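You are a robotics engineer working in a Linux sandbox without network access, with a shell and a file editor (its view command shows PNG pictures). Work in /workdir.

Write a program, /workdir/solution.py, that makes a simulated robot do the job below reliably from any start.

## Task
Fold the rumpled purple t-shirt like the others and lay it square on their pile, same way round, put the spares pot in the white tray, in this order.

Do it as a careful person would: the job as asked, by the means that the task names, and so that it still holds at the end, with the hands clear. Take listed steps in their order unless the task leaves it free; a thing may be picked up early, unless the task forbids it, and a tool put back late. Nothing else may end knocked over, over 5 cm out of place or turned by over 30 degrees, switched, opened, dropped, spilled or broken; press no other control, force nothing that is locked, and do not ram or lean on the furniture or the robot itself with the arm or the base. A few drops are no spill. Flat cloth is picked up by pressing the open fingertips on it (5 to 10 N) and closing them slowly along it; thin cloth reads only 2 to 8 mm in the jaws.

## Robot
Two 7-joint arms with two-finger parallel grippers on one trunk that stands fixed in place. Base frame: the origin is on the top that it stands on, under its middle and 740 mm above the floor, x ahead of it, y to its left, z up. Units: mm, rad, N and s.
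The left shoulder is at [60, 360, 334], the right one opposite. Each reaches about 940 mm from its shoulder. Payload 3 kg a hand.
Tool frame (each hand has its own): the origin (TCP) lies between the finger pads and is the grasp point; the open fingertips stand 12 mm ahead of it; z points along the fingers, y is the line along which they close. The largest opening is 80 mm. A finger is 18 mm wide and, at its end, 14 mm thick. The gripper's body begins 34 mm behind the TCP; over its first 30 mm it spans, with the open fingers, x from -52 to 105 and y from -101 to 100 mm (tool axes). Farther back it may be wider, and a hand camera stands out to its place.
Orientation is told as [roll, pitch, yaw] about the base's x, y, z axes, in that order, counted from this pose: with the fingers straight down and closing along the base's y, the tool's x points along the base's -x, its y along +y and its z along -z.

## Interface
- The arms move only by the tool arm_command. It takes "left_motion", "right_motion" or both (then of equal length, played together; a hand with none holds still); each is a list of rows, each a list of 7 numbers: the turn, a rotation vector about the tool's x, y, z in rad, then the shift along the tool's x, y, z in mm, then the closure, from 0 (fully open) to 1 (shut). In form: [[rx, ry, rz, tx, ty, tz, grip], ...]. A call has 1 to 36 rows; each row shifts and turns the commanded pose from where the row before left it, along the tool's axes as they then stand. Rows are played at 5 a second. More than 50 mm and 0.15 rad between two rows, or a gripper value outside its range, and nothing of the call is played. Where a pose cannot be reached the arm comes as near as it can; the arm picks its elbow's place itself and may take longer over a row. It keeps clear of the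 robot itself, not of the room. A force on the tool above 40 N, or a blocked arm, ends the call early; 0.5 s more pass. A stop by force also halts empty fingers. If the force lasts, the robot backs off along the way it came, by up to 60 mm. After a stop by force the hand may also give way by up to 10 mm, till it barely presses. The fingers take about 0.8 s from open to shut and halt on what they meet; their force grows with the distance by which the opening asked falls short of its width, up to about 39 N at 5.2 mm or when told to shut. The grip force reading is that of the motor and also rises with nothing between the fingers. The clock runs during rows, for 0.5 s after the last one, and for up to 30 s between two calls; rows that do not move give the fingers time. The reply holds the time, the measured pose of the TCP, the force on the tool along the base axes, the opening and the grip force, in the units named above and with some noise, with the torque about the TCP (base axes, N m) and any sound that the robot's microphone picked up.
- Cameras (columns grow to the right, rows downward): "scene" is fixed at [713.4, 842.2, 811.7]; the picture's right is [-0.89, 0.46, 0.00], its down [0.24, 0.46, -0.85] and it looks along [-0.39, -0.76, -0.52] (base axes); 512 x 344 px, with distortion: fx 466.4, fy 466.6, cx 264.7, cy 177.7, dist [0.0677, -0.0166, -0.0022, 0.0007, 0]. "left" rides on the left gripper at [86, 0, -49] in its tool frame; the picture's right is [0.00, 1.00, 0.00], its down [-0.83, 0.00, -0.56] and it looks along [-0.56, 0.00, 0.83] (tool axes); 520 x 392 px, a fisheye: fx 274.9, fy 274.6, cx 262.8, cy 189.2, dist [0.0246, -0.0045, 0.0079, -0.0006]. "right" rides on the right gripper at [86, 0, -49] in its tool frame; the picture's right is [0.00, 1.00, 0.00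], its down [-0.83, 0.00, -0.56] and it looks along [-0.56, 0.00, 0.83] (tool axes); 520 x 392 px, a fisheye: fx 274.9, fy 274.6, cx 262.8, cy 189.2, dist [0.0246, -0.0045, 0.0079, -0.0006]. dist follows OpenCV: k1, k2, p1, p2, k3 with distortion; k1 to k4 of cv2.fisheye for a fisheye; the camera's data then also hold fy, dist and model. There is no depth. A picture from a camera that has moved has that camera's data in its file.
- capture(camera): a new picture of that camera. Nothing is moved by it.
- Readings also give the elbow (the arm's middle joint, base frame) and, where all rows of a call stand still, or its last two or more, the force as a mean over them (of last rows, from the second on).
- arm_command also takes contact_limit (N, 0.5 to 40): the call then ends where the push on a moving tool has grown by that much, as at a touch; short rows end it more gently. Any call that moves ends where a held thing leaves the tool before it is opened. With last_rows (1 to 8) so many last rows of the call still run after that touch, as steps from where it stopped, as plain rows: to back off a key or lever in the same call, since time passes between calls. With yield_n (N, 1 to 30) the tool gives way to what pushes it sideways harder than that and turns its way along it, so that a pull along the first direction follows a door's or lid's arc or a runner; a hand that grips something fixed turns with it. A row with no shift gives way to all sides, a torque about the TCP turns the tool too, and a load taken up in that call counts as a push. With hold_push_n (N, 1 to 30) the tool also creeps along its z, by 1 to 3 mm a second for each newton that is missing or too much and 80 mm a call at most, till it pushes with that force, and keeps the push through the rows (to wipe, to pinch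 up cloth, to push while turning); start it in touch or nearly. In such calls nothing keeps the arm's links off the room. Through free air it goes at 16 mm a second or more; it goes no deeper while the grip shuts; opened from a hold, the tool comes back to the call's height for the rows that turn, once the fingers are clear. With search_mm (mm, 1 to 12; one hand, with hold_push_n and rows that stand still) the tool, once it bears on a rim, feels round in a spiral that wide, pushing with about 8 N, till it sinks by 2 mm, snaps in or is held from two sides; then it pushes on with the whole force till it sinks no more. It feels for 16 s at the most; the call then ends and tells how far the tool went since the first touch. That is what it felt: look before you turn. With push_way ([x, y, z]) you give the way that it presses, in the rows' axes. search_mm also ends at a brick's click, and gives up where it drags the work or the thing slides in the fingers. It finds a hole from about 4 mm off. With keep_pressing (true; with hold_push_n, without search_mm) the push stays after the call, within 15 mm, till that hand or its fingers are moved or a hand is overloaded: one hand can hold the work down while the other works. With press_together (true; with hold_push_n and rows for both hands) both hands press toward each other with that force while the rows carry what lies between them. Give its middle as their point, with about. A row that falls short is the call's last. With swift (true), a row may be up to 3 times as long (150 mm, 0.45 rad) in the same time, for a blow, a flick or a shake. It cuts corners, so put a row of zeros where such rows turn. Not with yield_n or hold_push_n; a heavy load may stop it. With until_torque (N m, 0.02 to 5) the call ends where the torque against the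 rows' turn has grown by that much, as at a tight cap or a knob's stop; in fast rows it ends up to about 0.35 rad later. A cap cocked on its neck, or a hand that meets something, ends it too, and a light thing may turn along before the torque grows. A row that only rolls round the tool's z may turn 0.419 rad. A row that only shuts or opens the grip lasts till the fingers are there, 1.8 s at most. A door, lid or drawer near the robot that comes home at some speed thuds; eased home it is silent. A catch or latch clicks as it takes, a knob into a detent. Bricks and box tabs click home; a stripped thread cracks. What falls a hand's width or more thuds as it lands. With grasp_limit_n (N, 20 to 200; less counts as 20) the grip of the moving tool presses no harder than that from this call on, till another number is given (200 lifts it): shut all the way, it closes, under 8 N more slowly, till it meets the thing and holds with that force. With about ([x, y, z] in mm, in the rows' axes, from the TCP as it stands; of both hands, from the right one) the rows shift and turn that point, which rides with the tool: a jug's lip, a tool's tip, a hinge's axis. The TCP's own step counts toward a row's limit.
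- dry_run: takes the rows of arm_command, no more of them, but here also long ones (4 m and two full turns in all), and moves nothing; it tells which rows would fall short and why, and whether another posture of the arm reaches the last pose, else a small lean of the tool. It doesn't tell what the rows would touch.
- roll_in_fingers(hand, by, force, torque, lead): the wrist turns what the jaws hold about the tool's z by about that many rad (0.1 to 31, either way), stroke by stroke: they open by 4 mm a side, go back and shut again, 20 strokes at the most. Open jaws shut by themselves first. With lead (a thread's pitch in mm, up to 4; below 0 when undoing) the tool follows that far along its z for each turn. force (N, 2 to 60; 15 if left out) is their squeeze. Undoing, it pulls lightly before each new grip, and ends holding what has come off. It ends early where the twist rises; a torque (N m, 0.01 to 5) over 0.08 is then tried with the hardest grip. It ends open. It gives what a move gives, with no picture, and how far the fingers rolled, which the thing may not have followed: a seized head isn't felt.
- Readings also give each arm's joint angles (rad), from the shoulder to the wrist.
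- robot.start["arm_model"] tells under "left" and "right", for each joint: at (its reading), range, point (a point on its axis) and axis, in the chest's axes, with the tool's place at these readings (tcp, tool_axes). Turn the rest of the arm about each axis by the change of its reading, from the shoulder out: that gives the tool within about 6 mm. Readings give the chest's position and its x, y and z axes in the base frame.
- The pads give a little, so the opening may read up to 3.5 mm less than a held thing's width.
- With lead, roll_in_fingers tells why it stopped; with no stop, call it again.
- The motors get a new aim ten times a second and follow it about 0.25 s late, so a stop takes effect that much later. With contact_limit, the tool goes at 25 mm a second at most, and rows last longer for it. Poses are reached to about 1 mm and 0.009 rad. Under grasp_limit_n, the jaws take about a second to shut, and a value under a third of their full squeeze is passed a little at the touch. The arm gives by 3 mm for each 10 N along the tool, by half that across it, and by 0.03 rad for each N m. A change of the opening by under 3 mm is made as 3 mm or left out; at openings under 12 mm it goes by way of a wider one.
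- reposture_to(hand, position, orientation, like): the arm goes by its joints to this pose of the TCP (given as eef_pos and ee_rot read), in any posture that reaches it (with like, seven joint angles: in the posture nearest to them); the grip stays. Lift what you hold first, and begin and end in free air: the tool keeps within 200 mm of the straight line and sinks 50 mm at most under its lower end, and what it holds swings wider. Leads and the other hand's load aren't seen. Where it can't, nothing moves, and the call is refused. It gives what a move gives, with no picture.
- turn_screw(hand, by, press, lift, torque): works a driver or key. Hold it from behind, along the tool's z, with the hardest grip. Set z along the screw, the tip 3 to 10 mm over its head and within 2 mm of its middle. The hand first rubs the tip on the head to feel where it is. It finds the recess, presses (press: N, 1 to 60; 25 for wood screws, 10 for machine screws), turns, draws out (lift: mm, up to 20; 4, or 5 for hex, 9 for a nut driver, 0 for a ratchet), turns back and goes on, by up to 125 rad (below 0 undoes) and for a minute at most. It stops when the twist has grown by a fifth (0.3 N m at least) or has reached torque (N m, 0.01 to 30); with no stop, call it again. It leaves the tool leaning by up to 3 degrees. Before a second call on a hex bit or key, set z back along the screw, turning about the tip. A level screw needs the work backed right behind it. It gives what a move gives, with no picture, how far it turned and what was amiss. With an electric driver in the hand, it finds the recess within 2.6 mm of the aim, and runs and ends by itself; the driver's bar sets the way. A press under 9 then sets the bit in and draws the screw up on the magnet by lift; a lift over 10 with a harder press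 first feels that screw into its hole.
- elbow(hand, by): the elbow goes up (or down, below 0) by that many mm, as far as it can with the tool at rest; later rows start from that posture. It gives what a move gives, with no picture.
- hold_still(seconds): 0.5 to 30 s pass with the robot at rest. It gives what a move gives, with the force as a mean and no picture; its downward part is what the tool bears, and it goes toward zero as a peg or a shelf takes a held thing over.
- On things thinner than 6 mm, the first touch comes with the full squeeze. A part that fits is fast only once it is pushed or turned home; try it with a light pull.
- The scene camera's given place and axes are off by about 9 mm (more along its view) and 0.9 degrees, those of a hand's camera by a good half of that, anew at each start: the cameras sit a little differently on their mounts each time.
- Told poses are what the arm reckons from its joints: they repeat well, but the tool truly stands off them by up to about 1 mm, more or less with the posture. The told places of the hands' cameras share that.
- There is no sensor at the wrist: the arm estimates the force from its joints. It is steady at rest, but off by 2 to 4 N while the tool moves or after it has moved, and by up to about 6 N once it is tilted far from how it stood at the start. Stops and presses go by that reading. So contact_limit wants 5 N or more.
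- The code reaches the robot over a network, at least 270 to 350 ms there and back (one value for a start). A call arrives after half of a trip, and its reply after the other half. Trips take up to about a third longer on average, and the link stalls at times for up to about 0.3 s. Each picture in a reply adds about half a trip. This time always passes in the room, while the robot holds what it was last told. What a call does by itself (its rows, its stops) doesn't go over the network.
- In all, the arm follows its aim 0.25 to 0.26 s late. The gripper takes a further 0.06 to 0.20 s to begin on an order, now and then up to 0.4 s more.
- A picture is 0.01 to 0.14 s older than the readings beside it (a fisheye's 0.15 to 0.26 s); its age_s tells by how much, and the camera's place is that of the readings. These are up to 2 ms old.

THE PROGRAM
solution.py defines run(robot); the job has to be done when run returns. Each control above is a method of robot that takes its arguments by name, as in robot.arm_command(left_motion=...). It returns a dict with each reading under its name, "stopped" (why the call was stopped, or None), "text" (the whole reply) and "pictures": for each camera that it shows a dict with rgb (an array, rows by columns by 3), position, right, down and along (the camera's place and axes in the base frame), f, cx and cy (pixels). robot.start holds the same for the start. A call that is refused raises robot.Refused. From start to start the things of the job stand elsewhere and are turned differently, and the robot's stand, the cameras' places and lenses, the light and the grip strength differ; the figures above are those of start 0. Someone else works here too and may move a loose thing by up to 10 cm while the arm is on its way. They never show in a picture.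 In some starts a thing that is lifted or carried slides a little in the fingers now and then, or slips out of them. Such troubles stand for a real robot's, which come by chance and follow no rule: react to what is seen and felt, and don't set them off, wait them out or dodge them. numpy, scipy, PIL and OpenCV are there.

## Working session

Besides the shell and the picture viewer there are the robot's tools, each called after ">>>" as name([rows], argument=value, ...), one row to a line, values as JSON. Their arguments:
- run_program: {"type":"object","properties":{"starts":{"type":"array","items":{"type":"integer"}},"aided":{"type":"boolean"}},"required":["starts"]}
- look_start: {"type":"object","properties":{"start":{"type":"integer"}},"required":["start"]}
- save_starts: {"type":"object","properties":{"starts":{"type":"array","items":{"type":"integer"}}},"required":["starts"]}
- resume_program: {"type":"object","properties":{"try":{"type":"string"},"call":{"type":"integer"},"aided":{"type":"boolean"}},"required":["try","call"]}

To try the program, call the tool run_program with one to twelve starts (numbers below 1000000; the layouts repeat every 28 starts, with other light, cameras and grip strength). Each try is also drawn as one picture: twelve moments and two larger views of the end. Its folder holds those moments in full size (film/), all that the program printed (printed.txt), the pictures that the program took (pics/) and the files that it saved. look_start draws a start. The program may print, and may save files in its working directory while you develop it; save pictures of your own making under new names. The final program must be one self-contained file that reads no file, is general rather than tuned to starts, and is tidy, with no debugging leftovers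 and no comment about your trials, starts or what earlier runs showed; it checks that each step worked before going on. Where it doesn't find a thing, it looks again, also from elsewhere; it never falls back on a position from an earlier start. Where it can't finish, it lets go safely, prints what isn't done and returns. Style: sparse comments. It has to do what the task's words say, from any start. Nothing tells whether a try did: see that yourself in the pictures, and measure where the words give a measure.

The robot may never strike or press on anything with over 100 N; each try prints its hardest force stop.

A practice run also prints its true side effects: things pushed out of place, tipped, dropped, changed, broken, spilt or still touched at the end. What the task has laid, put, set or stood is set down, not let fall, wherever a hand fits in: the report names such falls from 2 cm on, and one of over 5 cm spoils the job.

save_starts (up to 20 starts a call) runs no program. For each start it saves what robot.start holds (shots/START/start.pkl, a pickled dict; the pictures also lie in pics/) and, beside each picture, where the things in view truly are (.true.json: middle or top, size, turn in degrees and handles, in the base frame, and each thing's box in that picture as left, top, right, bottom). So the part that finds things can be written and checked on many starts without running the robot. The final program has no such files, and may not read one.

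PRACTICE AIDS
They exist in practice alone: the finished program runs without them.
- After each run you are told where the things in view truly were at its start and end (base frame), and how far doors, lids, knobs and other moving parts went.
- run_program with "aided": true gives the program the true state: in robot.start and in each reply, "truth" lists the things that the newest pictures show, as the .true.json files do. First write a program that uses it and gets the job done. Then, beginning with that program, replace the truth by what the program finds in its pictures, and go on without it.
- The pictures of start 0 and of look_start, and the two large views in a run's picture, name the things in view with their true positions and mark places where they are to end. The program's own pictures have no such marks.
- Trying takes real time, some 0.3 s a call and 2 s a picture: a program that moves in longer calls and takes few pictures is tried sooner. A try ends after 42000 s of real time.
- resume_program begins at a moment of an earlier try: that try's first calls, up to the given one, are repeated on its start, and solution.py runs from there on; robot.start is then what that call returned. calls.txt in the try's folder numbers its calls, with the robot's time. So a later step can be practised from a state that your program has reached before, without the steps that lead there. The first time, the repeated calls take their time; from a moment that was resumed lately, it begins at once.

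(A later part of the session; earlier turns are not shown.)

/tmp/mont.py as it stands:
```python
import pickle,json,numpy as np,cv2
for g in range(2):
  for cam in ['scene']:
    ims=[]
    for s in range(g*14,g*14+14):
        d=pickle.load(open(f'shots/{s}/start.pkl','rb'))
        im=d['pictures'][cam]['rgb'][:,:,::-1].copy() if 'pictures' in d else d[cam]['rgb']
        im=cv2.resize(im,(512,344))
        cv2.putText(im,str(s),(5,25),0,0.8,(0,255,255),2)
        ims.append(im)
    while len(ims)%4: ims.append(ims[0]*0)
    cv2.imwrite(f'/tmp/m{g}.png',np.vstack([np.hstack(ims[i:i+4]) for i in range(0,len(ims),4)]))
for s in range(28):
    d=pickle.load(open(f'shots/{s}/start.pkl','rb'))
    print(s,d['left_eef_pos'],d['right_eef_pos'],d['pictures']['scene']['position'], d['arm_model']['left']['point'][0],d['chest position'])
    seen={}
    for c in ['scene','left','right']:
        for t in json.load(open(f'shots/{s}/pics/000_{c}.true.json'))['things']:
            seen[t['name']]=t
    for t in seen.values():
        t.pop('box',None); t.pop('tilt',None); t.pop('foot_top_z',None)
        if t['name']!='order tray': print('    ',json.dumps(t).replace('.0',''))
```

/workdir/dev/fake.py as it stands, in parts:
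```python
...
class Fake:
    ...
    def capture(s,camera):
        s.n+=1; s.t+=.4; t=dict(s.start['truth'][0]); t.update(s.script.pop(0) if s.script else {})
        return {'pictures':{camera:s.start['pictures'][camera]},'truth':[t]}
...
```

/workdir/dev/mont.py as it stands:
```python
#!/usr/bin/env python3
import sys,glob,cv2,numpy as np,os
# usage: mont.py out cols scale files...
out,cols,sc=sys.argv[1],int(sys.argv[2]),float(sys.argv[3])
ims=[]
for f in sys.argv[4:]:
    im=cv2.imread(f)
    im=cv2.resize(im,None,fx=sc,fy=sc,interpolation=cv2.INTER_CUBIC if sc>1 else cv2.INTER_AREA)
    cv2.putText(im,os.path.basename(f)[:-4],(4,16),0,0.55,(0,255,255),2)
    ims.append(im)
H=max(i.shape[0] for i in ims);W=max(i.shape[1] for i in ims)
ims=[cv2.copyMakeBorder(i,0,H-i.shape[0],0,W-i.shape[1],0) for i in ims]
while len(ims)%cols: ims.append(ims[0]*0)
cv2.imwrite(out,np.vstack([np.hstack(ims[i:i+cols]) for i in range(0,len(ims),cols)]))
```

View /workdir/runs/089_start197/film.png

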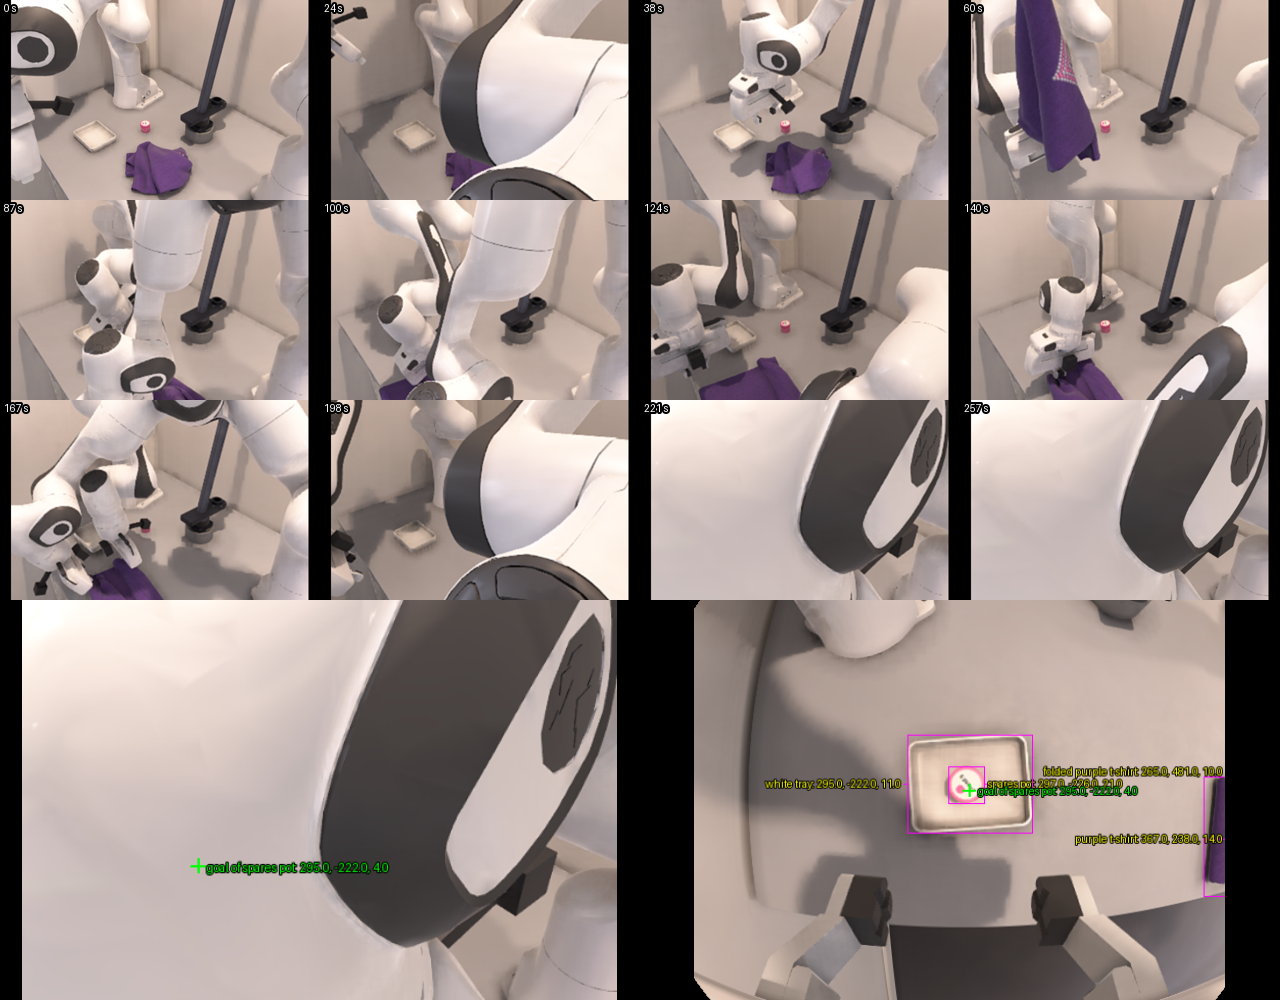

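```bash
cd /workdir && cat runs/089_start197/calls.txt | tr '\n' ';' ; echo; ls runs/089_start197/pics runs/089_start197/film; cat dev/rep.sh dev/last.sh dev/show.sh; grep -n '#D$' dev/main.py | head -70
```

```text
1 2.5 s arm_command;2 2.9 s capture;3 3.4 s capture;4 9.2 s arm_command;5 9.6 s capture;6 10.1 s capture;7 13.8 s arm_command;8 14.1 s capture;9 14.7 s capture;10 17.9 s arm_command;11 18.3 s capture;12 18.8 s capture;13 24.1 s reposture_to;14 24.5 s capture;15 29.8 s reposture_to;16 31.2 s arm_command;17 34.2 s reposture_to;18 34.6 s capture;19 38.3 s arm_command;20 38.6 s capture;21 40.3 s arm_command;22 45.8 s arm_command;23 50.7 s arm_command;24 53.0 s arm_command;25 53.3 s capture;26 56.0 s arm_command;27 56.4 s capture;28 59.8 s arm_command;29 64.6 s arm_command;30 68.5 s arm_command;31 70.6 s arm_command;32 74.1 s arm_command;33 74.4 s capture;34 78.4 s arm_command;35 87.4 s arm_command;36 93.3 s arm_command;37 96.5 s arm_command;38 99.6 s arm_command;39 101.3 s arm_command;40 102.6 s arm_command;41 104.7 s reposture_to;42 108.2 s reposture_to;43 109.5 s arm_command;44 109.8 s capture;45 113.2 s arm_command;46 115.8 s arm_command;47 116.2 s capture;48 118.0 s arm_command;49 118.3 s capture;50 119.8 s arm_command;51 120.1 s capture;52 123.6 s arm_command;53 131.9 s arm_command;54 140.5 s arm_command;55 142.4 s arm_command;56 144.8 s arm_command;57 147.1 s arm_command;58 149.4 s reposture_to;59 154.2 s reposture_to;60 154.6 s capture;61 157.7 s reposture_to;62 162.9 s reposture_to;63 166.8 s arm_command;64 176.6 s arm_command;65 181.1 s arm_command;66 183.2 s arm_command;67 185.9 s arm_command;68 191.9 s reposture_to;69 193.2 s arm_command;70 198.4 s reposture_to;71 199.5 s arm_command;72 199.9 s capture;73 202.7 s reposture_to;74 203.1 s capture;75 205.8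 s reposture_to;76 209.3 s arm_command;77 210.8 s arm_command;78 215.6 s reposture_to;79 217.0 s arm_command;80 220.1 s reposture_to;81 221.4 s reposture_to;82 221.7 s capture;83 223.9 s reposture_to;84 224.2 s capture;85 226.0 s reposture_to;86 226.3 s capture;87 227.8 s dry_run;88 229.7 s reposture_to;89 231.2 s arm_command;90 231.6 s capture;91 233.1 s arm_command;92 233.4 s capture;93 236.7 s arm_command;94 239.5 s arm_command;95 242.6 s arm_command;96 242.9 s capture;97 246.0 s arm_command;98 247.7 s arm_command;99 250.1 s arm_command;100 251.8 s reposture_to;101 252.1 s capture;102 254.3 s reposture_to;103 254.7 s capture;104 256.5 s reposture_to;105 256.8 s capture;
runs/089_start197/film:
00_0s.png
01_24s.png
02_38s.png
03_60s.png
04_87s.png
05_100s.png
06_124s.png
07_140s.png
08_167s.png
09_198s.png
10_221s.png
11_257s.png

runs/089_start197/pics:
000_left.json
000_left.png
000_right.json
000_right.png
000_scene.json
000_scene.png
002_left.json
002_left.png
003_right.json
003_right.png
006_left.json
006_left.png
007_right.json
007_right.png
009_left.json
009_left.png
010_right.json
010_right.png
013_left.json
013_left.png
014_right.json
014_right.png
017_left.json
017_left.png
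022_left.json
022_left.png
025_left.json
025_left.png
032_right.json
032_right.png
034_right.json
034_right.png
043_left.json
043_left.png
058_left.json
058_left.png
062_left.json
062_left.png
064_left.json
064_left.png
066_left.json
066_left.png
079_left.json
079_left.png
096_left.json
096_left.png
098_left.json
098_left.png
108_right.json
108_right.png
110_right.json
110_right.png
112_right.json
112_right.png
116_right.json
116_right.png
119_right.json
119_right.png
123_right.json
123_right.png
129_right.json
129_right.png
131_right.json
131_right.png
133_right.json
133_right.png
#!/bin/bash
# rep.sh run : one line a try
cd /workdir/runs; python3 - "$@" <<'Q'
import glob,re,sys
for d in sorted([x for a in sys.argv[1:] for x in glob.glob(a+'_start*')],key=lambda d:int(d.split('start')[1])):
    t=open(d+'/log.txt').read(); g=lambda p:(re.findall(p,t) or ['-'])[-1]; r=lambda x:x if x=='-' or x=='None' else '%.0f'%float(x)
    sp=re.search(r"\nstrip.* hem (\S+) \S+ top (\S+) sides (.*)",t); w=sp and [b-a for a,b in eval(sp[3])]
    s=t[t.index('\npacket'):] if '\npacket' in t else ''; L=re.findall(r"  ([lr]) n=\d+ t=\S+ \[.*?\] off \[.*?\] w (\S+)",s); L=[x[1] for x in L if float(x[1])<20][2:4]
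    ev=[e[:60] for e in re.findall(r"(EMPTY.*|MISSED|SETBACK.*|RESULT FAILED.*|would meet the other arm; short by \S+|the force on the tool passed|blocked.*|leant on.*)",t)]
    print(d.split('start')[1],'edge',g(r"survey edge (\S+)"),'nv',g(r"near v (.*)").replace(' ',''),'fold',r(g(r"far fold \S+ (\S+)")),'len',sp and round(float(sp[2])-float(sp[1])),str(w).replace(' ',''),'grip',*L,'rise',r(g(r"rise (\S+)")),'size',r(g(r"final \[.*?\] \[.*?\] (\S+)")),r(g(r"final \[.*?\] \[.*?\] \S+ (\S+)")),'heart',r(g(r"final.* heart (\S+)")),*ev)
Q
#!/bin/bash
# last.sh [cols scale] : log and pictures of the newest run
d=/workdir/runs/$(ls /workdir/runs | tail -1); echo $d
sed -e 's/ stop=None//' -e 's/el=\[[^]]*\] //' -e 's/rot=\[[^]]*\] //' $d/log.txt | grep -v "capture" | cut -c1-${W:-230}
/workdir/dev/mont.py /tmp/a.png ${1:-3} ${2:-1.0} $(ls $d/pics/*.png | grep -v /000_)
#!/bin/bash
# show.sh run : the key lines of each log
for d in /workdir/runs/$1_start*; do echo "== ${d##*_}  $(grep -c . $d/log.txt) $(cat $d/printed.txt | tr '\n' ' ' | cut -c1-300)"; grep -E "^(shirt|far fold|strip|hem grips|packet|hang lead|final|RESULT|MISSED|SETBACK|placed|   EMPTY|   TEXT|<run_path>|[A-Za-z]*Error)" $d/log.txt | sed -e 's/np.float64//g' -e 's/\(\.[0-9]\)[0-9]*/\1/g' | cut -c1-${W:-190}; done
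41:def log(*a):  #D
42:    with open("log.txt", "a") as f:  #D
43:        print(*[np.round(x, 2).tolist() if isinstance(x, (np.ndarray, float)) else x for x in a], file=f)  #D
44:#D
45:#D
273:    log("   cuff", best)  #D
306:                log("   skew", float(skew(heart @ along)), float(skew(heart @ across)))  #D
373:    log("   tray", float(best), tray and tray.origin)  #D
457:        log("   calibrate", x[:3], np.degrees(x[3:6]), x[6:], float(np.abs(residuals(x, with_pot)).max()), ["".join("-+"[m is not None] for m in k) for k in marks])  #D
486:        log("   look", hand, [(t.get("own_corners"), t.get("neck"), t.get("corners"), t.get("top_z")) for t in reply.get("truth") or [] if t["name"] == "purple t-shirt"])  #D
521:                log(f"  {hand[0]} n={len(part)} t={self.reply['clock']}", actual[0], "off", actual[0] - goal[0], "w", self.width(hand), "F", self.reply[hand + "_force"], "q", np.round(self.reply[hand + "_joint angles"], 1))  #D
524:            if ended:  #D
525:                log("   TEXT", ended, [l for l in self.reply["text"].split("\n") if "joints allow" not in l and not l.startswith(("left_", "right_", "chest", "clock"))])  #D
565:        log(f"  {hand[0]} settle t={self.reply['clock']}", self.reply[hand + "_eef_pos"], "q", np.round(self.reply[hand + "_joint angles"], 1), "dev", float(np.abs(like - self.reply[hand + "_joint angles"]).max()), self.reply["stopped"])  #D
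589:            log("   EMPTY", empty)  #D
655:        log("survey edge", self.edge, "pile", self.pile.origin, self.pile.U, "side", self.side, "end", self.end, "pot", pot, "mount", {h: m.tolist() for h, m in arms.mount.items()})  #D
660:            log("   pile", heart, pile and (pile[0].origin.round(1), round(pile[1]), round(pile[2])))  #D
677:        log("cuff", corner, inward, cuff and cuff[0][0], outline is not None and farthest(outline, -inward))  #D
695:            log("lowest", corner, doubt)  #D
739:        log("sleeve", corner, inward)  #D
769:        log("shirt neck", neck, "hem", hem, "diag", norm(neck - hem), "axis", bearing(shirt.U), "near v", [round(v[np.abs(u - k) < 10].min()) for k in range(-390, 0, 60) if (np.abs(u - k) < 10).any()])  #D
779:        log("DRAW OUT", float(by))  #D
801:            log("tip", tip, seen, float(doubt), [(o + d * (tip[0] - o[0]) / d[0]).round().tolist() for o, d in lines])  #D
839:        log("far fold", float(hem_fold), float(fold), "release", float(u), float(v))  #D
870:        log("strip", strip.origin, bearing(strip.U), "hem", hem, u.min(), "top", top, "sides", [(round(v[np.abs(u - k) < 10].min()), round(v[np.abs(u - k) < 10].max())) for k in np.arange(hem + 20, top - 20, 60)])  #D
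880:        log("hem grips", across, start)  #D
909:        log("packet", packet.origin, "length", packet.of(self.collar)[0] + SLIP, "extent", u.min(), u.max(), "sides", [(round(v[np.abs(u - k) < 10].min()), round(v[np.abs(u - k) < 10].max())) for k in np.arange(20, u.max() - 10, 35)])  #D
952:        log("hang lead", lead, "rise", rise, "corner", corner, "short", short, "spread", spread)  #D
972:        log("final", pile.origin, pile.U, float(length), float(width), "from", self.pile.origin, "heart", float(pile.of(heart)[1]))  #D
983:                log("STEP", step.__name__)  #D
988:                    log("MISSED")  #D
1021:            log("pot", pot, seen, bearing(-Q[:2, 2]), float(np.degrees(np.arccos(-Q[2, 2]))))  #D
1029:        log("pot close", seen)  #D
1061:        log("placed at", arms.reply["right_eef_pos"])  #D
1081:            log("STEP pot", pot, tray.origin, *tray.of(pot))  #D
1095:                log("SETBACK", setback)  #D
1127:            log("RESULT done", name)  #D
1129:            log("RESULT FAILED", name, setback)  #D
```

```bash
cd /workdir && python3 dev/mont.py /tmp/a.png 3 1.0 runs/089_start197/pics/{058,079,096,098}_left.png runs/089_start197/film/08_167s.png runs/089_start197/film/09_198s.png; cat dev/mktail.py; echo ----; cat dev/laytail.py; echo ----; cat dev/tail.py; echo; cat runs/089_start197/pics/098_left.json; echo; cat dev/fake.py | head -60
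```

```text
"""mktail.py run_start 'code' : a tail that rebuilds the Job from a try's log and runs code."""
import sys,re
t=open('/workdir/runs/%s/log.txt'%sys.argv[1]).read()
g=re.search(r"survey edge (\S+) pile (\[.*?\]) (\[.*?\]) side (\S+) end (\S+) pot .* mount (.*)",t).groups()
heart=re.findall(r"   pile (\[.*?\])",t)[0]; ax=re.search(r"strip (\[.*?\]) (\S+) hem \S+ \S+ top (\S+)",t)
open('/workdir/dev/tail.py','w').write(f'''

def run(robot):
    job = Job(robot); arms = job.arms
    job.edge, job.pile, job.side, job.end, job.heart = {g[0]}, Frame({g[1]}, {g[2]}), {g[3]}, {g[4]}, np.array({heart})
    arms.mount = {{h: np.array(m) for h, m in {g[5]}.items()}}
    {"job.axis = heading(%s); job.collar = Frame(%s, job.axis).at(%s, 0)"%(ax[2],ax[1],ax[3]) if ax else "pass"}
    for h in HANDS:
        w = arms.width(h); arms.aim[h] = (*arms.aim[h][:2], SHUT if w < 12 else 1 - w / 80)
    log("survey edge", job.edge, "pile", job.pile.origin, job.pile.U, "side", job.side, "end", job.end, "pot", None, "mount", {g[5]})
    def peek(*cams):
        for c in cams:
            r = robot.capture(camera=c)
        log("   PEEK", [(t.get("own_corners"), t.get("neck"), t.get("corners"), t.get("top_z")) for t in r.get("truth") or [] if t["name"] == "purple t-shirt"])
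    job.peek = peek
    try:
{chr(10).join("        "+l for l in sys.argv[2].split(chr(10)))}
    except Exception:
        import traceback
        log(traceback.format_exc()[-900:])
''')
----
"""laytail.py run_start [peek] [old=>new ...] : a tail that runs lay_on_pile from after the pinch, then check_pile."""
import sys,re,subprocess,textwrap
run=sys.argv[1]; t=open('/workdir/runs/%s/log.txt'%run).read(); s=open('main.py').read()
body=s[s.index("        pile, level = self.pile, PILE_TOP + length"):s.index("    def check_pile")]
body=body[:body.index("        over = pair(")]+body[body.index("        rise = "):]
for a in sys.argv[2:]:
    if '=>' in a:
        o,n=a.split('=>'); assert o in body,o; body=body.replace(o,n)
g=re.search(r"packet (\[.*?\]) length (\S+)",t); h=re.search(r"hang lead (\S+) .*spread (\S+)",t)
head=f"self = job; packet = Frame({g[1]}, job.axis); length, lead, spread = {g[2]}, {h[1]}, {h[2]}; middle = packet.of((arms.place('left') + arms.place('right'))[:2] / 2)[0] - 21\n"
if 'peek' in sys.argv:
    head+='''plain = arms.go
def slow(*ways, **k):
    for w in ways:
        plain(w, **k) if len(w) > 1 else robot.hold_still(seconds=4)
        r = robot.capture(camera="left"); T = [t for t in r["truth"] if t["name"] == "purple t-shirt"]
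        if T:
            c = np.array(T[0]["own_corners"]); log("   GAP", arms.reply["clock"], arms.place("left")[2], "hem", norm((c[0] - c[1])[:2]), "tips", norm((c[2] - c[3])[:2]), c)
arms.go = slow
'''
code=head+textwrap.dedent(body)+("arms.go = plain\n" if 'peek' in sys.argv else "")+"log('STEP check_pile'); job.check_pile()"
subprocess.run(['python3','mktail.py',run,code]); subprocess.run(['./build.sh','tail.py'])
----


def run(robot):
    job = Job(robot); arms = job.arms
    job.edge, job.pile, job.side, job.end, job.heart = 474.0, Frame([279.18, 483.11], [1.0, 0.03]), 386.11, 371.11, np.array([293.71, 481.43])
    arms.mount = {h: np.array(m) for h, m in {'left': [-1.1513303467572333, -0.10405612737845708, 1.1747911127665525, -0.006094893964612227, 0.00802279763222601, 0.005028495979138275], 'right': [-2.087670699078221, 1.7147351648625333, 0.22298030087916546, 0.0015094820135729814, 0.005795364897620826, 0.003180933964178543]}.items()}
    job.axis = heading(88.26); job.collar = Frame([347.15, -2.01], job.axis).at(378.41, 0)
    for h in HANDS:
        w = arms.width(h); arms.aim[h] = (*arms.aim[h][:2], SHUT if w < 12 else 1 - w / 80)
    log("survey edge", job.edge, "pile", job.pile.origin, job.pile.U, "side", job.side, "end", job.end, "pot", None, "mount", {'left': [-1.1513303467572333, -0.10405612737845708, 1.1747911127665525, -0.006094893964612227, 0.00802279763222601, 0.005028495979138275], 'right': [-2.087670699078221, 1.7147351648625333, 0.22298030087916546, 0.0015094820135729814, 0.005795364897620826, 0.003180933964178543]})
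    def peek(*cams):
        for c in cams:
            r = robot.capture(camera=c)
        log("   PEEK", [(t.get("own_corners"), t.get("neck"), t.get("corners"), t.get("top_z")) for t in r.get("truth") or [] if t["name"] == "purple t-shirt"])
    job.peek = peek
    try:
        for s in (job.lay_on_pile, job.check_pile):
            log("STEP", s.__name__); s()
    except Exception:
        import traceback
        log(traceback.format_exc()[-900:])

{"position": [364.0, 211.9, 430.2], "right": [-0.0019, 1.0, 0.0008], "down": [1.0, 0.0019, 0.0029], "along": [0.0029, 0.0008, -1.0], "f": 274.9, "cx": 262.8, "cy": 189.2, "fy": 274.6, "dist": [0.0246, -0.0045, 0.0079, -0.0006], "model": "fisheye", "age_s": 0.209}
"""Kinematic stand-in for the robot: replays a program's motions and prints clearances."""
import pickle,json,sys,numpy as np
import kin
from kin import fk,ik,Rot,euler,orient
BS={h:np.sign(fk(h,np.array([0,0,0,2,0,1.3,0]))[3][5][1])*(-1 if h=='left' else 1) for h in('left','right')}
SS={'left':0,'right':0}
def spheres(h,q):
    p,R,pts,ax=fk(h,q); S,U,E,W,J=pts[1],pts[2],pts[3],pts[5],pts[6]
    a5=ax[4]*np.sign(ax[4]@(W-E)); F=W-384*a5
    o={'U':(U,62),'Um':((S+U)/2,62),'E':(E,68),'F':(F,60),'Fm':((F+W)/2,55),'W':(W,62),'W2':(W-90*a5,65),'J':(J,52),'J2':(J-R[:,2]*50,48),'fl':(p-R[:,2]*130,46)}
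    a6=ax[5]*BS[h]; o['B']=(W+85*a6,47); o['B1']=(W+45*a6,52); o['B2']=(W-110*a5+88*a6,34); o['B3']=(W-220*a5+45*a6,48); o['W2']=(W-20*a5,52); o['W']=(W,52); del o['Fm']
    o['S1']=(S+60*ax[1],62); o['S2']=(S-60*ax[1],62); o['S3']=(S-[0,0,70]+35*ax[1]*SS[h],62); o['S4']=(S-[0,0,150],62)
    o['E1']=(E+55*ax[3],62); o['E2']=(E-55*ax[3],62); o['F2']=(F+110*a5,58); o['J3']=(J+R[:,2]*45,45); o['J4']=(J-R[:,2]*20,45)
    for k,y in enumerate((-75,-35,0,35,75)): o['h%d'%k]=(p+R@[0,y,-60],27)
    o['box']=(p+R@[-36,0,-55],18); o['cam']=(p+R@[88,0,-50],18)
    return o
class Fake:
    class Refused(Exception): pass
    def __init__(s,n,typeB=None):
        s.start=pickle.load(open(f'/workdir/shots/{n}/start.pkl','rb'))
        s.start['truth']=json.load(open(f'/workdir/shots/{n}/pics/000_scene.true.json'))['things']
        s.B=s.start['truth'][0]['centre'][1]<-60
        s.q={h:np.array(s.start[h+'_joint angles']) for h in ('left','right')}
        s.cmd={h:(np.array(s.start[h+'_eef_pos']),orient(*s.start[h+'_ee_rot'])) for h in s.q}
        s.g={h:0 for h in s.q}; s.t=0; s.n=0
    def margins(s):
        m={}; sp={h:spheres(h,s.q[h]) for h in s.q}; py=185 if s.B else 485
        def put(k,v):
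            m[k]=min(m.get(k,1e9),v)
        for h,o in sp.items():
            by=360 if h=='left' else -360
            for k,(c,r) in o.items():
                put(h[0]+':back',c[0]-r+200); put(h[0]+':side',c[1]-r+(845 if s.B else 545))
                put(h[0]+':table:'+k,np.hypot(max(0,c[0]-471),max(0,c[2],-30-c[2]))-r)
                put(h[0]+':pile:'+k,np.linalg.norm(np.maximum(0,[abs(c[0]-273)-118,abs(c[1]-py)-98,c[2]-42]))-r)
                put(h[0]+':post:'+k,np.hypot(c[0],c[1])-r-(62 if c[2]<160 else 25))
                if k not in('U','Um','E','F','Fm','W2','E1','E2','F2','B3','S1','S2','S3','S4'): put(h[0]+':own:'+k,np.linalg.norm([c[0]-60,c[1]-by,max(0,c[2]-400)])-r-75)
                if h=='left':
                    for k2,(c2,r2) in sp['right'].items(): put('arms:'+k+'-'+k2,np.linalg.norm(c-c2)-r-r2)
            rg=np.array(kin.M[h]['range'])
            for j in range(7): put(h[0]+':j%d'%(j+1),min(s.q[h][j]-rg[j,0],rg[j,1]-s.q[h][j])*200)
        return m
    def reply(s):
        r={'clock':round(s.t,1),'stopped':None,'text':'','pictures':{}}
        for h in s.q:
            p,R,pts,_=fk(h,s.q[h]); r.update({h+'_eef_pos':p.round(1).tolist(),h+'_ee_rot':euler(R).tolist(),h+'_force':[0,0,0],h+'_width':max(3,80*(1-s.g[h])),h+'_joint angles':s.q[h].tolist(),h+'_elbow':pts[3].tolist()})
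        return r
    def arm_command(s,left_motion=None,right_motion=None,**kw):
        mo={h:m for h,m in(('left',left_motion),('right',right_motion)) if m}; n=len(list(mo.values())[0]); worst={}; s.n+=1
        for i in range(n):
            for h,m in mo.items():
                p,R=s.cmd[h]; r=np.array(m[i]); s.cmd[h]=p+R@r[3:6],R@Rot.from_rotvec(r[:3]).as_matrix(); s.g[h]=r[6]
                lim=3 if kw.get('swift') else 1
                assert np.linalg.norm(r[3:6])<=50*lim and np.linalg.norm(r[:3])<=.15*lim,(h,i,r)
                s.q[h],e,er=ik(h,*s.cmd[h],s.q[h],15); worst[h[0]+':reach']=min(worst.get(h[0]+':reach',99),99 if e<3 and er<.02 else -max(e,er*100))
            for k,v in s.margins().items(): worst[k]=min(worst.get(k,1e9),v)
        s.t+=n*.2+.8
        grp={}
        for k,v in worst.items():
            kk=':'.join(k.split(':')[:(1 if k.startswith('arms') else 2)])
```

View /tmp/a.png

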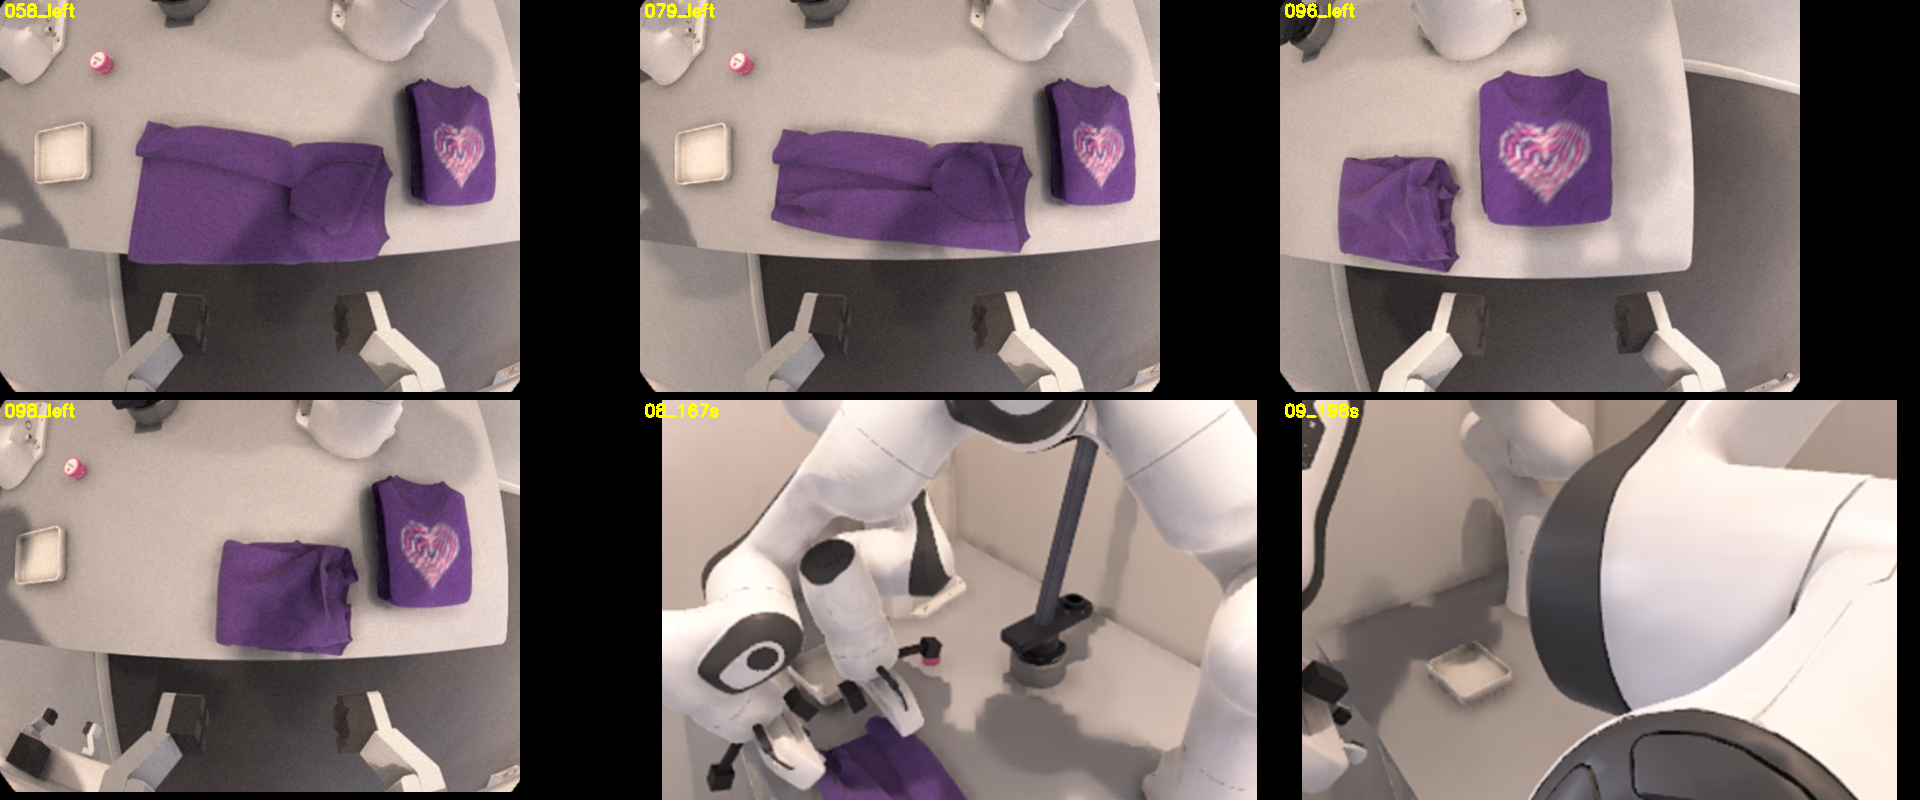

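```bash
cd /workdir && cp solution.py dev/solution_089.py && cp dev/main.py dev/main_089.py && cat > solution.py <<'E'
def run(robot):
    s = robot.start
    for k, v in s.items():
        if k not in ("pictures", "arm_model", "truth"):
            print(k, v)
    for c in ("scene", "left", "right"):
        robot.capture(camera=c)
E
sed -n 60,100p dev/fake.py; cat dev/kin.py
```

```text
            kk=':'.join(k.split(':')[:(1 if k.startswith('arms') else 2)])
            if v<(8 if 'table' in k or 'pile' in k else 45 if 'arms' in k else 25) and v<grp.get(kk,(0,1e9))[1]: grp[kk]=(k,v)
        print(s.n,'t=%.0f'%s.t,' '.join('%s %s'%(h[0],s.cmd[h][0].round().astype(int).tolist()) for h in mo),' '.join('%s=%.0f'%x for x in grp.values()))
        return s.reply()
    def hold_still(s,seconds): s.t+=seconds; return s.reply()
    def capture(s,camera):
        s.n+=1; s.t+=.4; t=dict(s.start['truth'][0]); t.update(s.script.pop(0) if s.script else {})
        return {'pictures':{camera:s.start['pictures'][camera]},'truth':[t]}
    script=[]
import pickle,numpy as np
from scipy.spatial.transform import Rotation as Rot
from scipy.optimize import least_squares
exec(open('/workdir/dev/lib0.py').read())
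S=pickle.load(open('/workdir/shots/0/start.pkl','rb'))
M=S['arm_model']; CH=np.array(S['chest position'])
def rot(a,t):
    K=np.array([[0,-a[2],a[1]],[a[2],0,-a[0]],[-a[1],a[0],0]]); return np.eye(3)+np.sin(t)*K+(1-np.cos(t))*K@K
def fk(h,q):
    m=M[h]; R=np.eye(3); t=CH.copy(); pts=[];ax=[]
    for i in range(7):
        a=np.array(m['axis'][i]);a=a/np.linalg.norm(a);p=np.array(m['point'][i])
        pts.append(R@p+t);ax.append(R@a)
        Ri=rot(a,q[i]-m['at'][i]); t=t+R@(p-Ri@p); R=R@Ri
    return R@np.array(m['tcp'])+t, R@np.array(m['tool_axes']).T, np.array(pts),np.array(ax)
def ik(h,p,Q,q0=None,it=80):
    q=np.array(M[h]['at'] if q0 is None else q0,float); rg=np.array(M[h]['range'])
    for _ in range(it):
        a,R,pts,ax=fk(h,q)
        e=np.r_[(p-a)/300,Rot.from_matrix(Q@R.T).as_rotvec()]
        if np.abs(e).max()<1e-3: break
        J=np.vstack([np.cross(ax,a-pts).T/300,ax.T])
        w=np.ones(7)
        for k in range(3):
            Jw=J*w; dq=w*(Jw.T@np.linalg.solve(Jw@Jw.T+1e-3*np.eye(6),e))
            dq*=min(1,0.2/np.abs(dq).max())
            bad=((q+dq<rg[:,0]+.02)|(q+dq>rg[:,1]-.02))&(w>0)
            if not bad.any(): break
            w[bad]=0
        q=np.clip(q+dq,rg[:,0]+.02,rg[:,1]-.02)
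    a,R,pts,ax=fk(h,q)
    return q,np.linalg.norm(a-p),np.linalg.norm(Rot.from_matrix(Q@R.T).as_rotvec())
def walk(h,poses,q=None,verbose=True):
    q=np.array(M[h]['at']) if q is None else q
    for p,Q in poses:
        a,R,_,_=fk(h,q); w=Rot.from_matrix(R.T@Q).as_rotvec(); p=np.array(p,float); worst=0
        for s in np.linspace(0,1,16)[1:]:
            q,e,er=ik(h,a+(p-a)*s,R@Rot.from_rotvec(w*s).as_matrix(),q,20); worst=max(worst,e,er*100)
        pts=fk(h,q)[2]
        if verbose: print(h,p.round(),Q[:,2].round(1),'err %.0f worst %.0f'%(e,worst),q.round(2),'upper',pts[2].round(),'wrist',pts[5].round())
    return q
```

>>> resume_program(try="089_start197", call=76)

```text
start 197: the program ran to its end; ended at 211 s after 3 calls; force stops 0; side effects: none; picture: runs/090_start197/film.png
truly, at the start (base frame, mm): purple t-shirt middle [212.0, 45.0, 22.0], its own corners (two of the hem, then the upper outer ends) [[264.0, 65.0, 3.0], [208.0, 40.0, 2.0], [184.0, 110.0, 1.0], [247.0, -73.0, 2.0]], the middle of its top edge [164.0, 14.0, 2.0], 22% lying open; spares pot middle [131.0, -145.0, 17.0], turned -120.0 degrees; order tray top [295.0, -222.0, 4.0], turned 94.0 degrees; white tray middle [295.0, -222.0, 11.0], turned 94.0 degrees
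truly, at the end (base frame, mm): purple t-shirt middle [367.0, 238.0, 14.0], its own corners (two of the hem, then the upper outer ends) [[386.0, 347.0, 9.0], [342.0, 348.0, 27.0], [430.0, 267.0, 5.0], [290.0, 270.0, 22.0]], the middle of its top edge [386.0, 342.0, 2.0], 24% lying open; spares pot middle [131.0, -145.0, 17.0], turned -120.0 degrees; folded purple t-shirt middle [265.0, 481.0, 10.0], turned 89.0 degrees; folded purple t-shirt middle [275.0, 485.0, 31.0], turned 91.0 degrees; white tray middle [295.0, -222.0, 11.0], turned 94.0 degrees
stopped stopped in row 5 (right hand): the arm was blocked; the commanded pose is now the measured one
text clock: 209.3
left_eef_pos: [304.4, 152.8, 85.0]
left_ee_rot: [0.136, 0.183, -0.066]
left_force: [0.6, 0.1, -0.2]
left_torque: [-0.01, -0.05, -0.05]
left_width: 47.9
left_finger_force: 0.1
left_joint angles: [1.129, 0.019, -0.422, 2.82, 0.014, 0.531, 0.614]
left_elbow: [125.0, 301.0, 649.0]
right_eef_pos: [418.3, 139.8, 81.9]
right_ee_rot: [-0.166, -0.627, -3.131]
right_force: [1.3, -1.3, 1.3]
right_torque: [-0.04, 0.04, -0.19]
right_width: 49.7
right_finger_force: 0.1
right_joint angles: [0.637, 0.738, 0.195, 1.681, 0.476, 1.117, -2.59]
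right_elbow: [269.1, -184.9, 513.1]
left joints allow a turn about the tool's z of: [4.189, -1.396]
right joints allow a turn about the tool's z of: [4.887, -1.745]
the left wrist leant on something, up to 12 N
chest position: [-0.2, -0.1, 333.9]
chest axes: [[1.0, 0.0, 0.0], [0.0, 1.0, 0.0], [0.0, 0.0, 1.0]]
stops so far: 1
stopped in row 5 (right hand): the arm was blocked; the commanded pose is now the measured one
clock 209.3
left_eef_pos [304.4, 152.8, 85.0]
left_ee_rot [0.136, 0.183, -0.066]
left_force [0.6, 0.1, -0.2]
left_torque [-0.01, -0.05, -0.05]
left_width 47.9
left_finger_force 0.1
left_joint angles [1.129, 0.019, -0.422, 2.82, 0.014, 0.531, 0.614]
left_elbow [125.0, 301.0, 649.0]
right_eef_pos [418.3, 139.8, 81.9]
right_ee_rot [-0.166, -0.627, -3.131]
right_force [1.3, -1.3, 1.3]
right_torque [-0.04, 0.04, -0.19]
right_width 49.7
right_finger_force 0.1
right_joint angles [0.637, 0.738, 0.195, 1.681, 0.476, 1.117, -2.59]
right_elbow [269.1, -184.9, 513.1]
left joints allow a turn about the tool's z of [4.189, -1.396]
right joints allow a turn about the tool's z of [4.887, -1.745]
the left wrist leant on something, up to 12 N 
chest position [-0.2, -0.1, 333.9]
chest axes [[1.0, 0.0, 0.0], [0.0, 1.0, 0.0], [0.0, 0.0, 1.0]]
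stops so far 1
stopped in row 5 (right hand) the arm was blocked; the commanded pose is now the measured one
```

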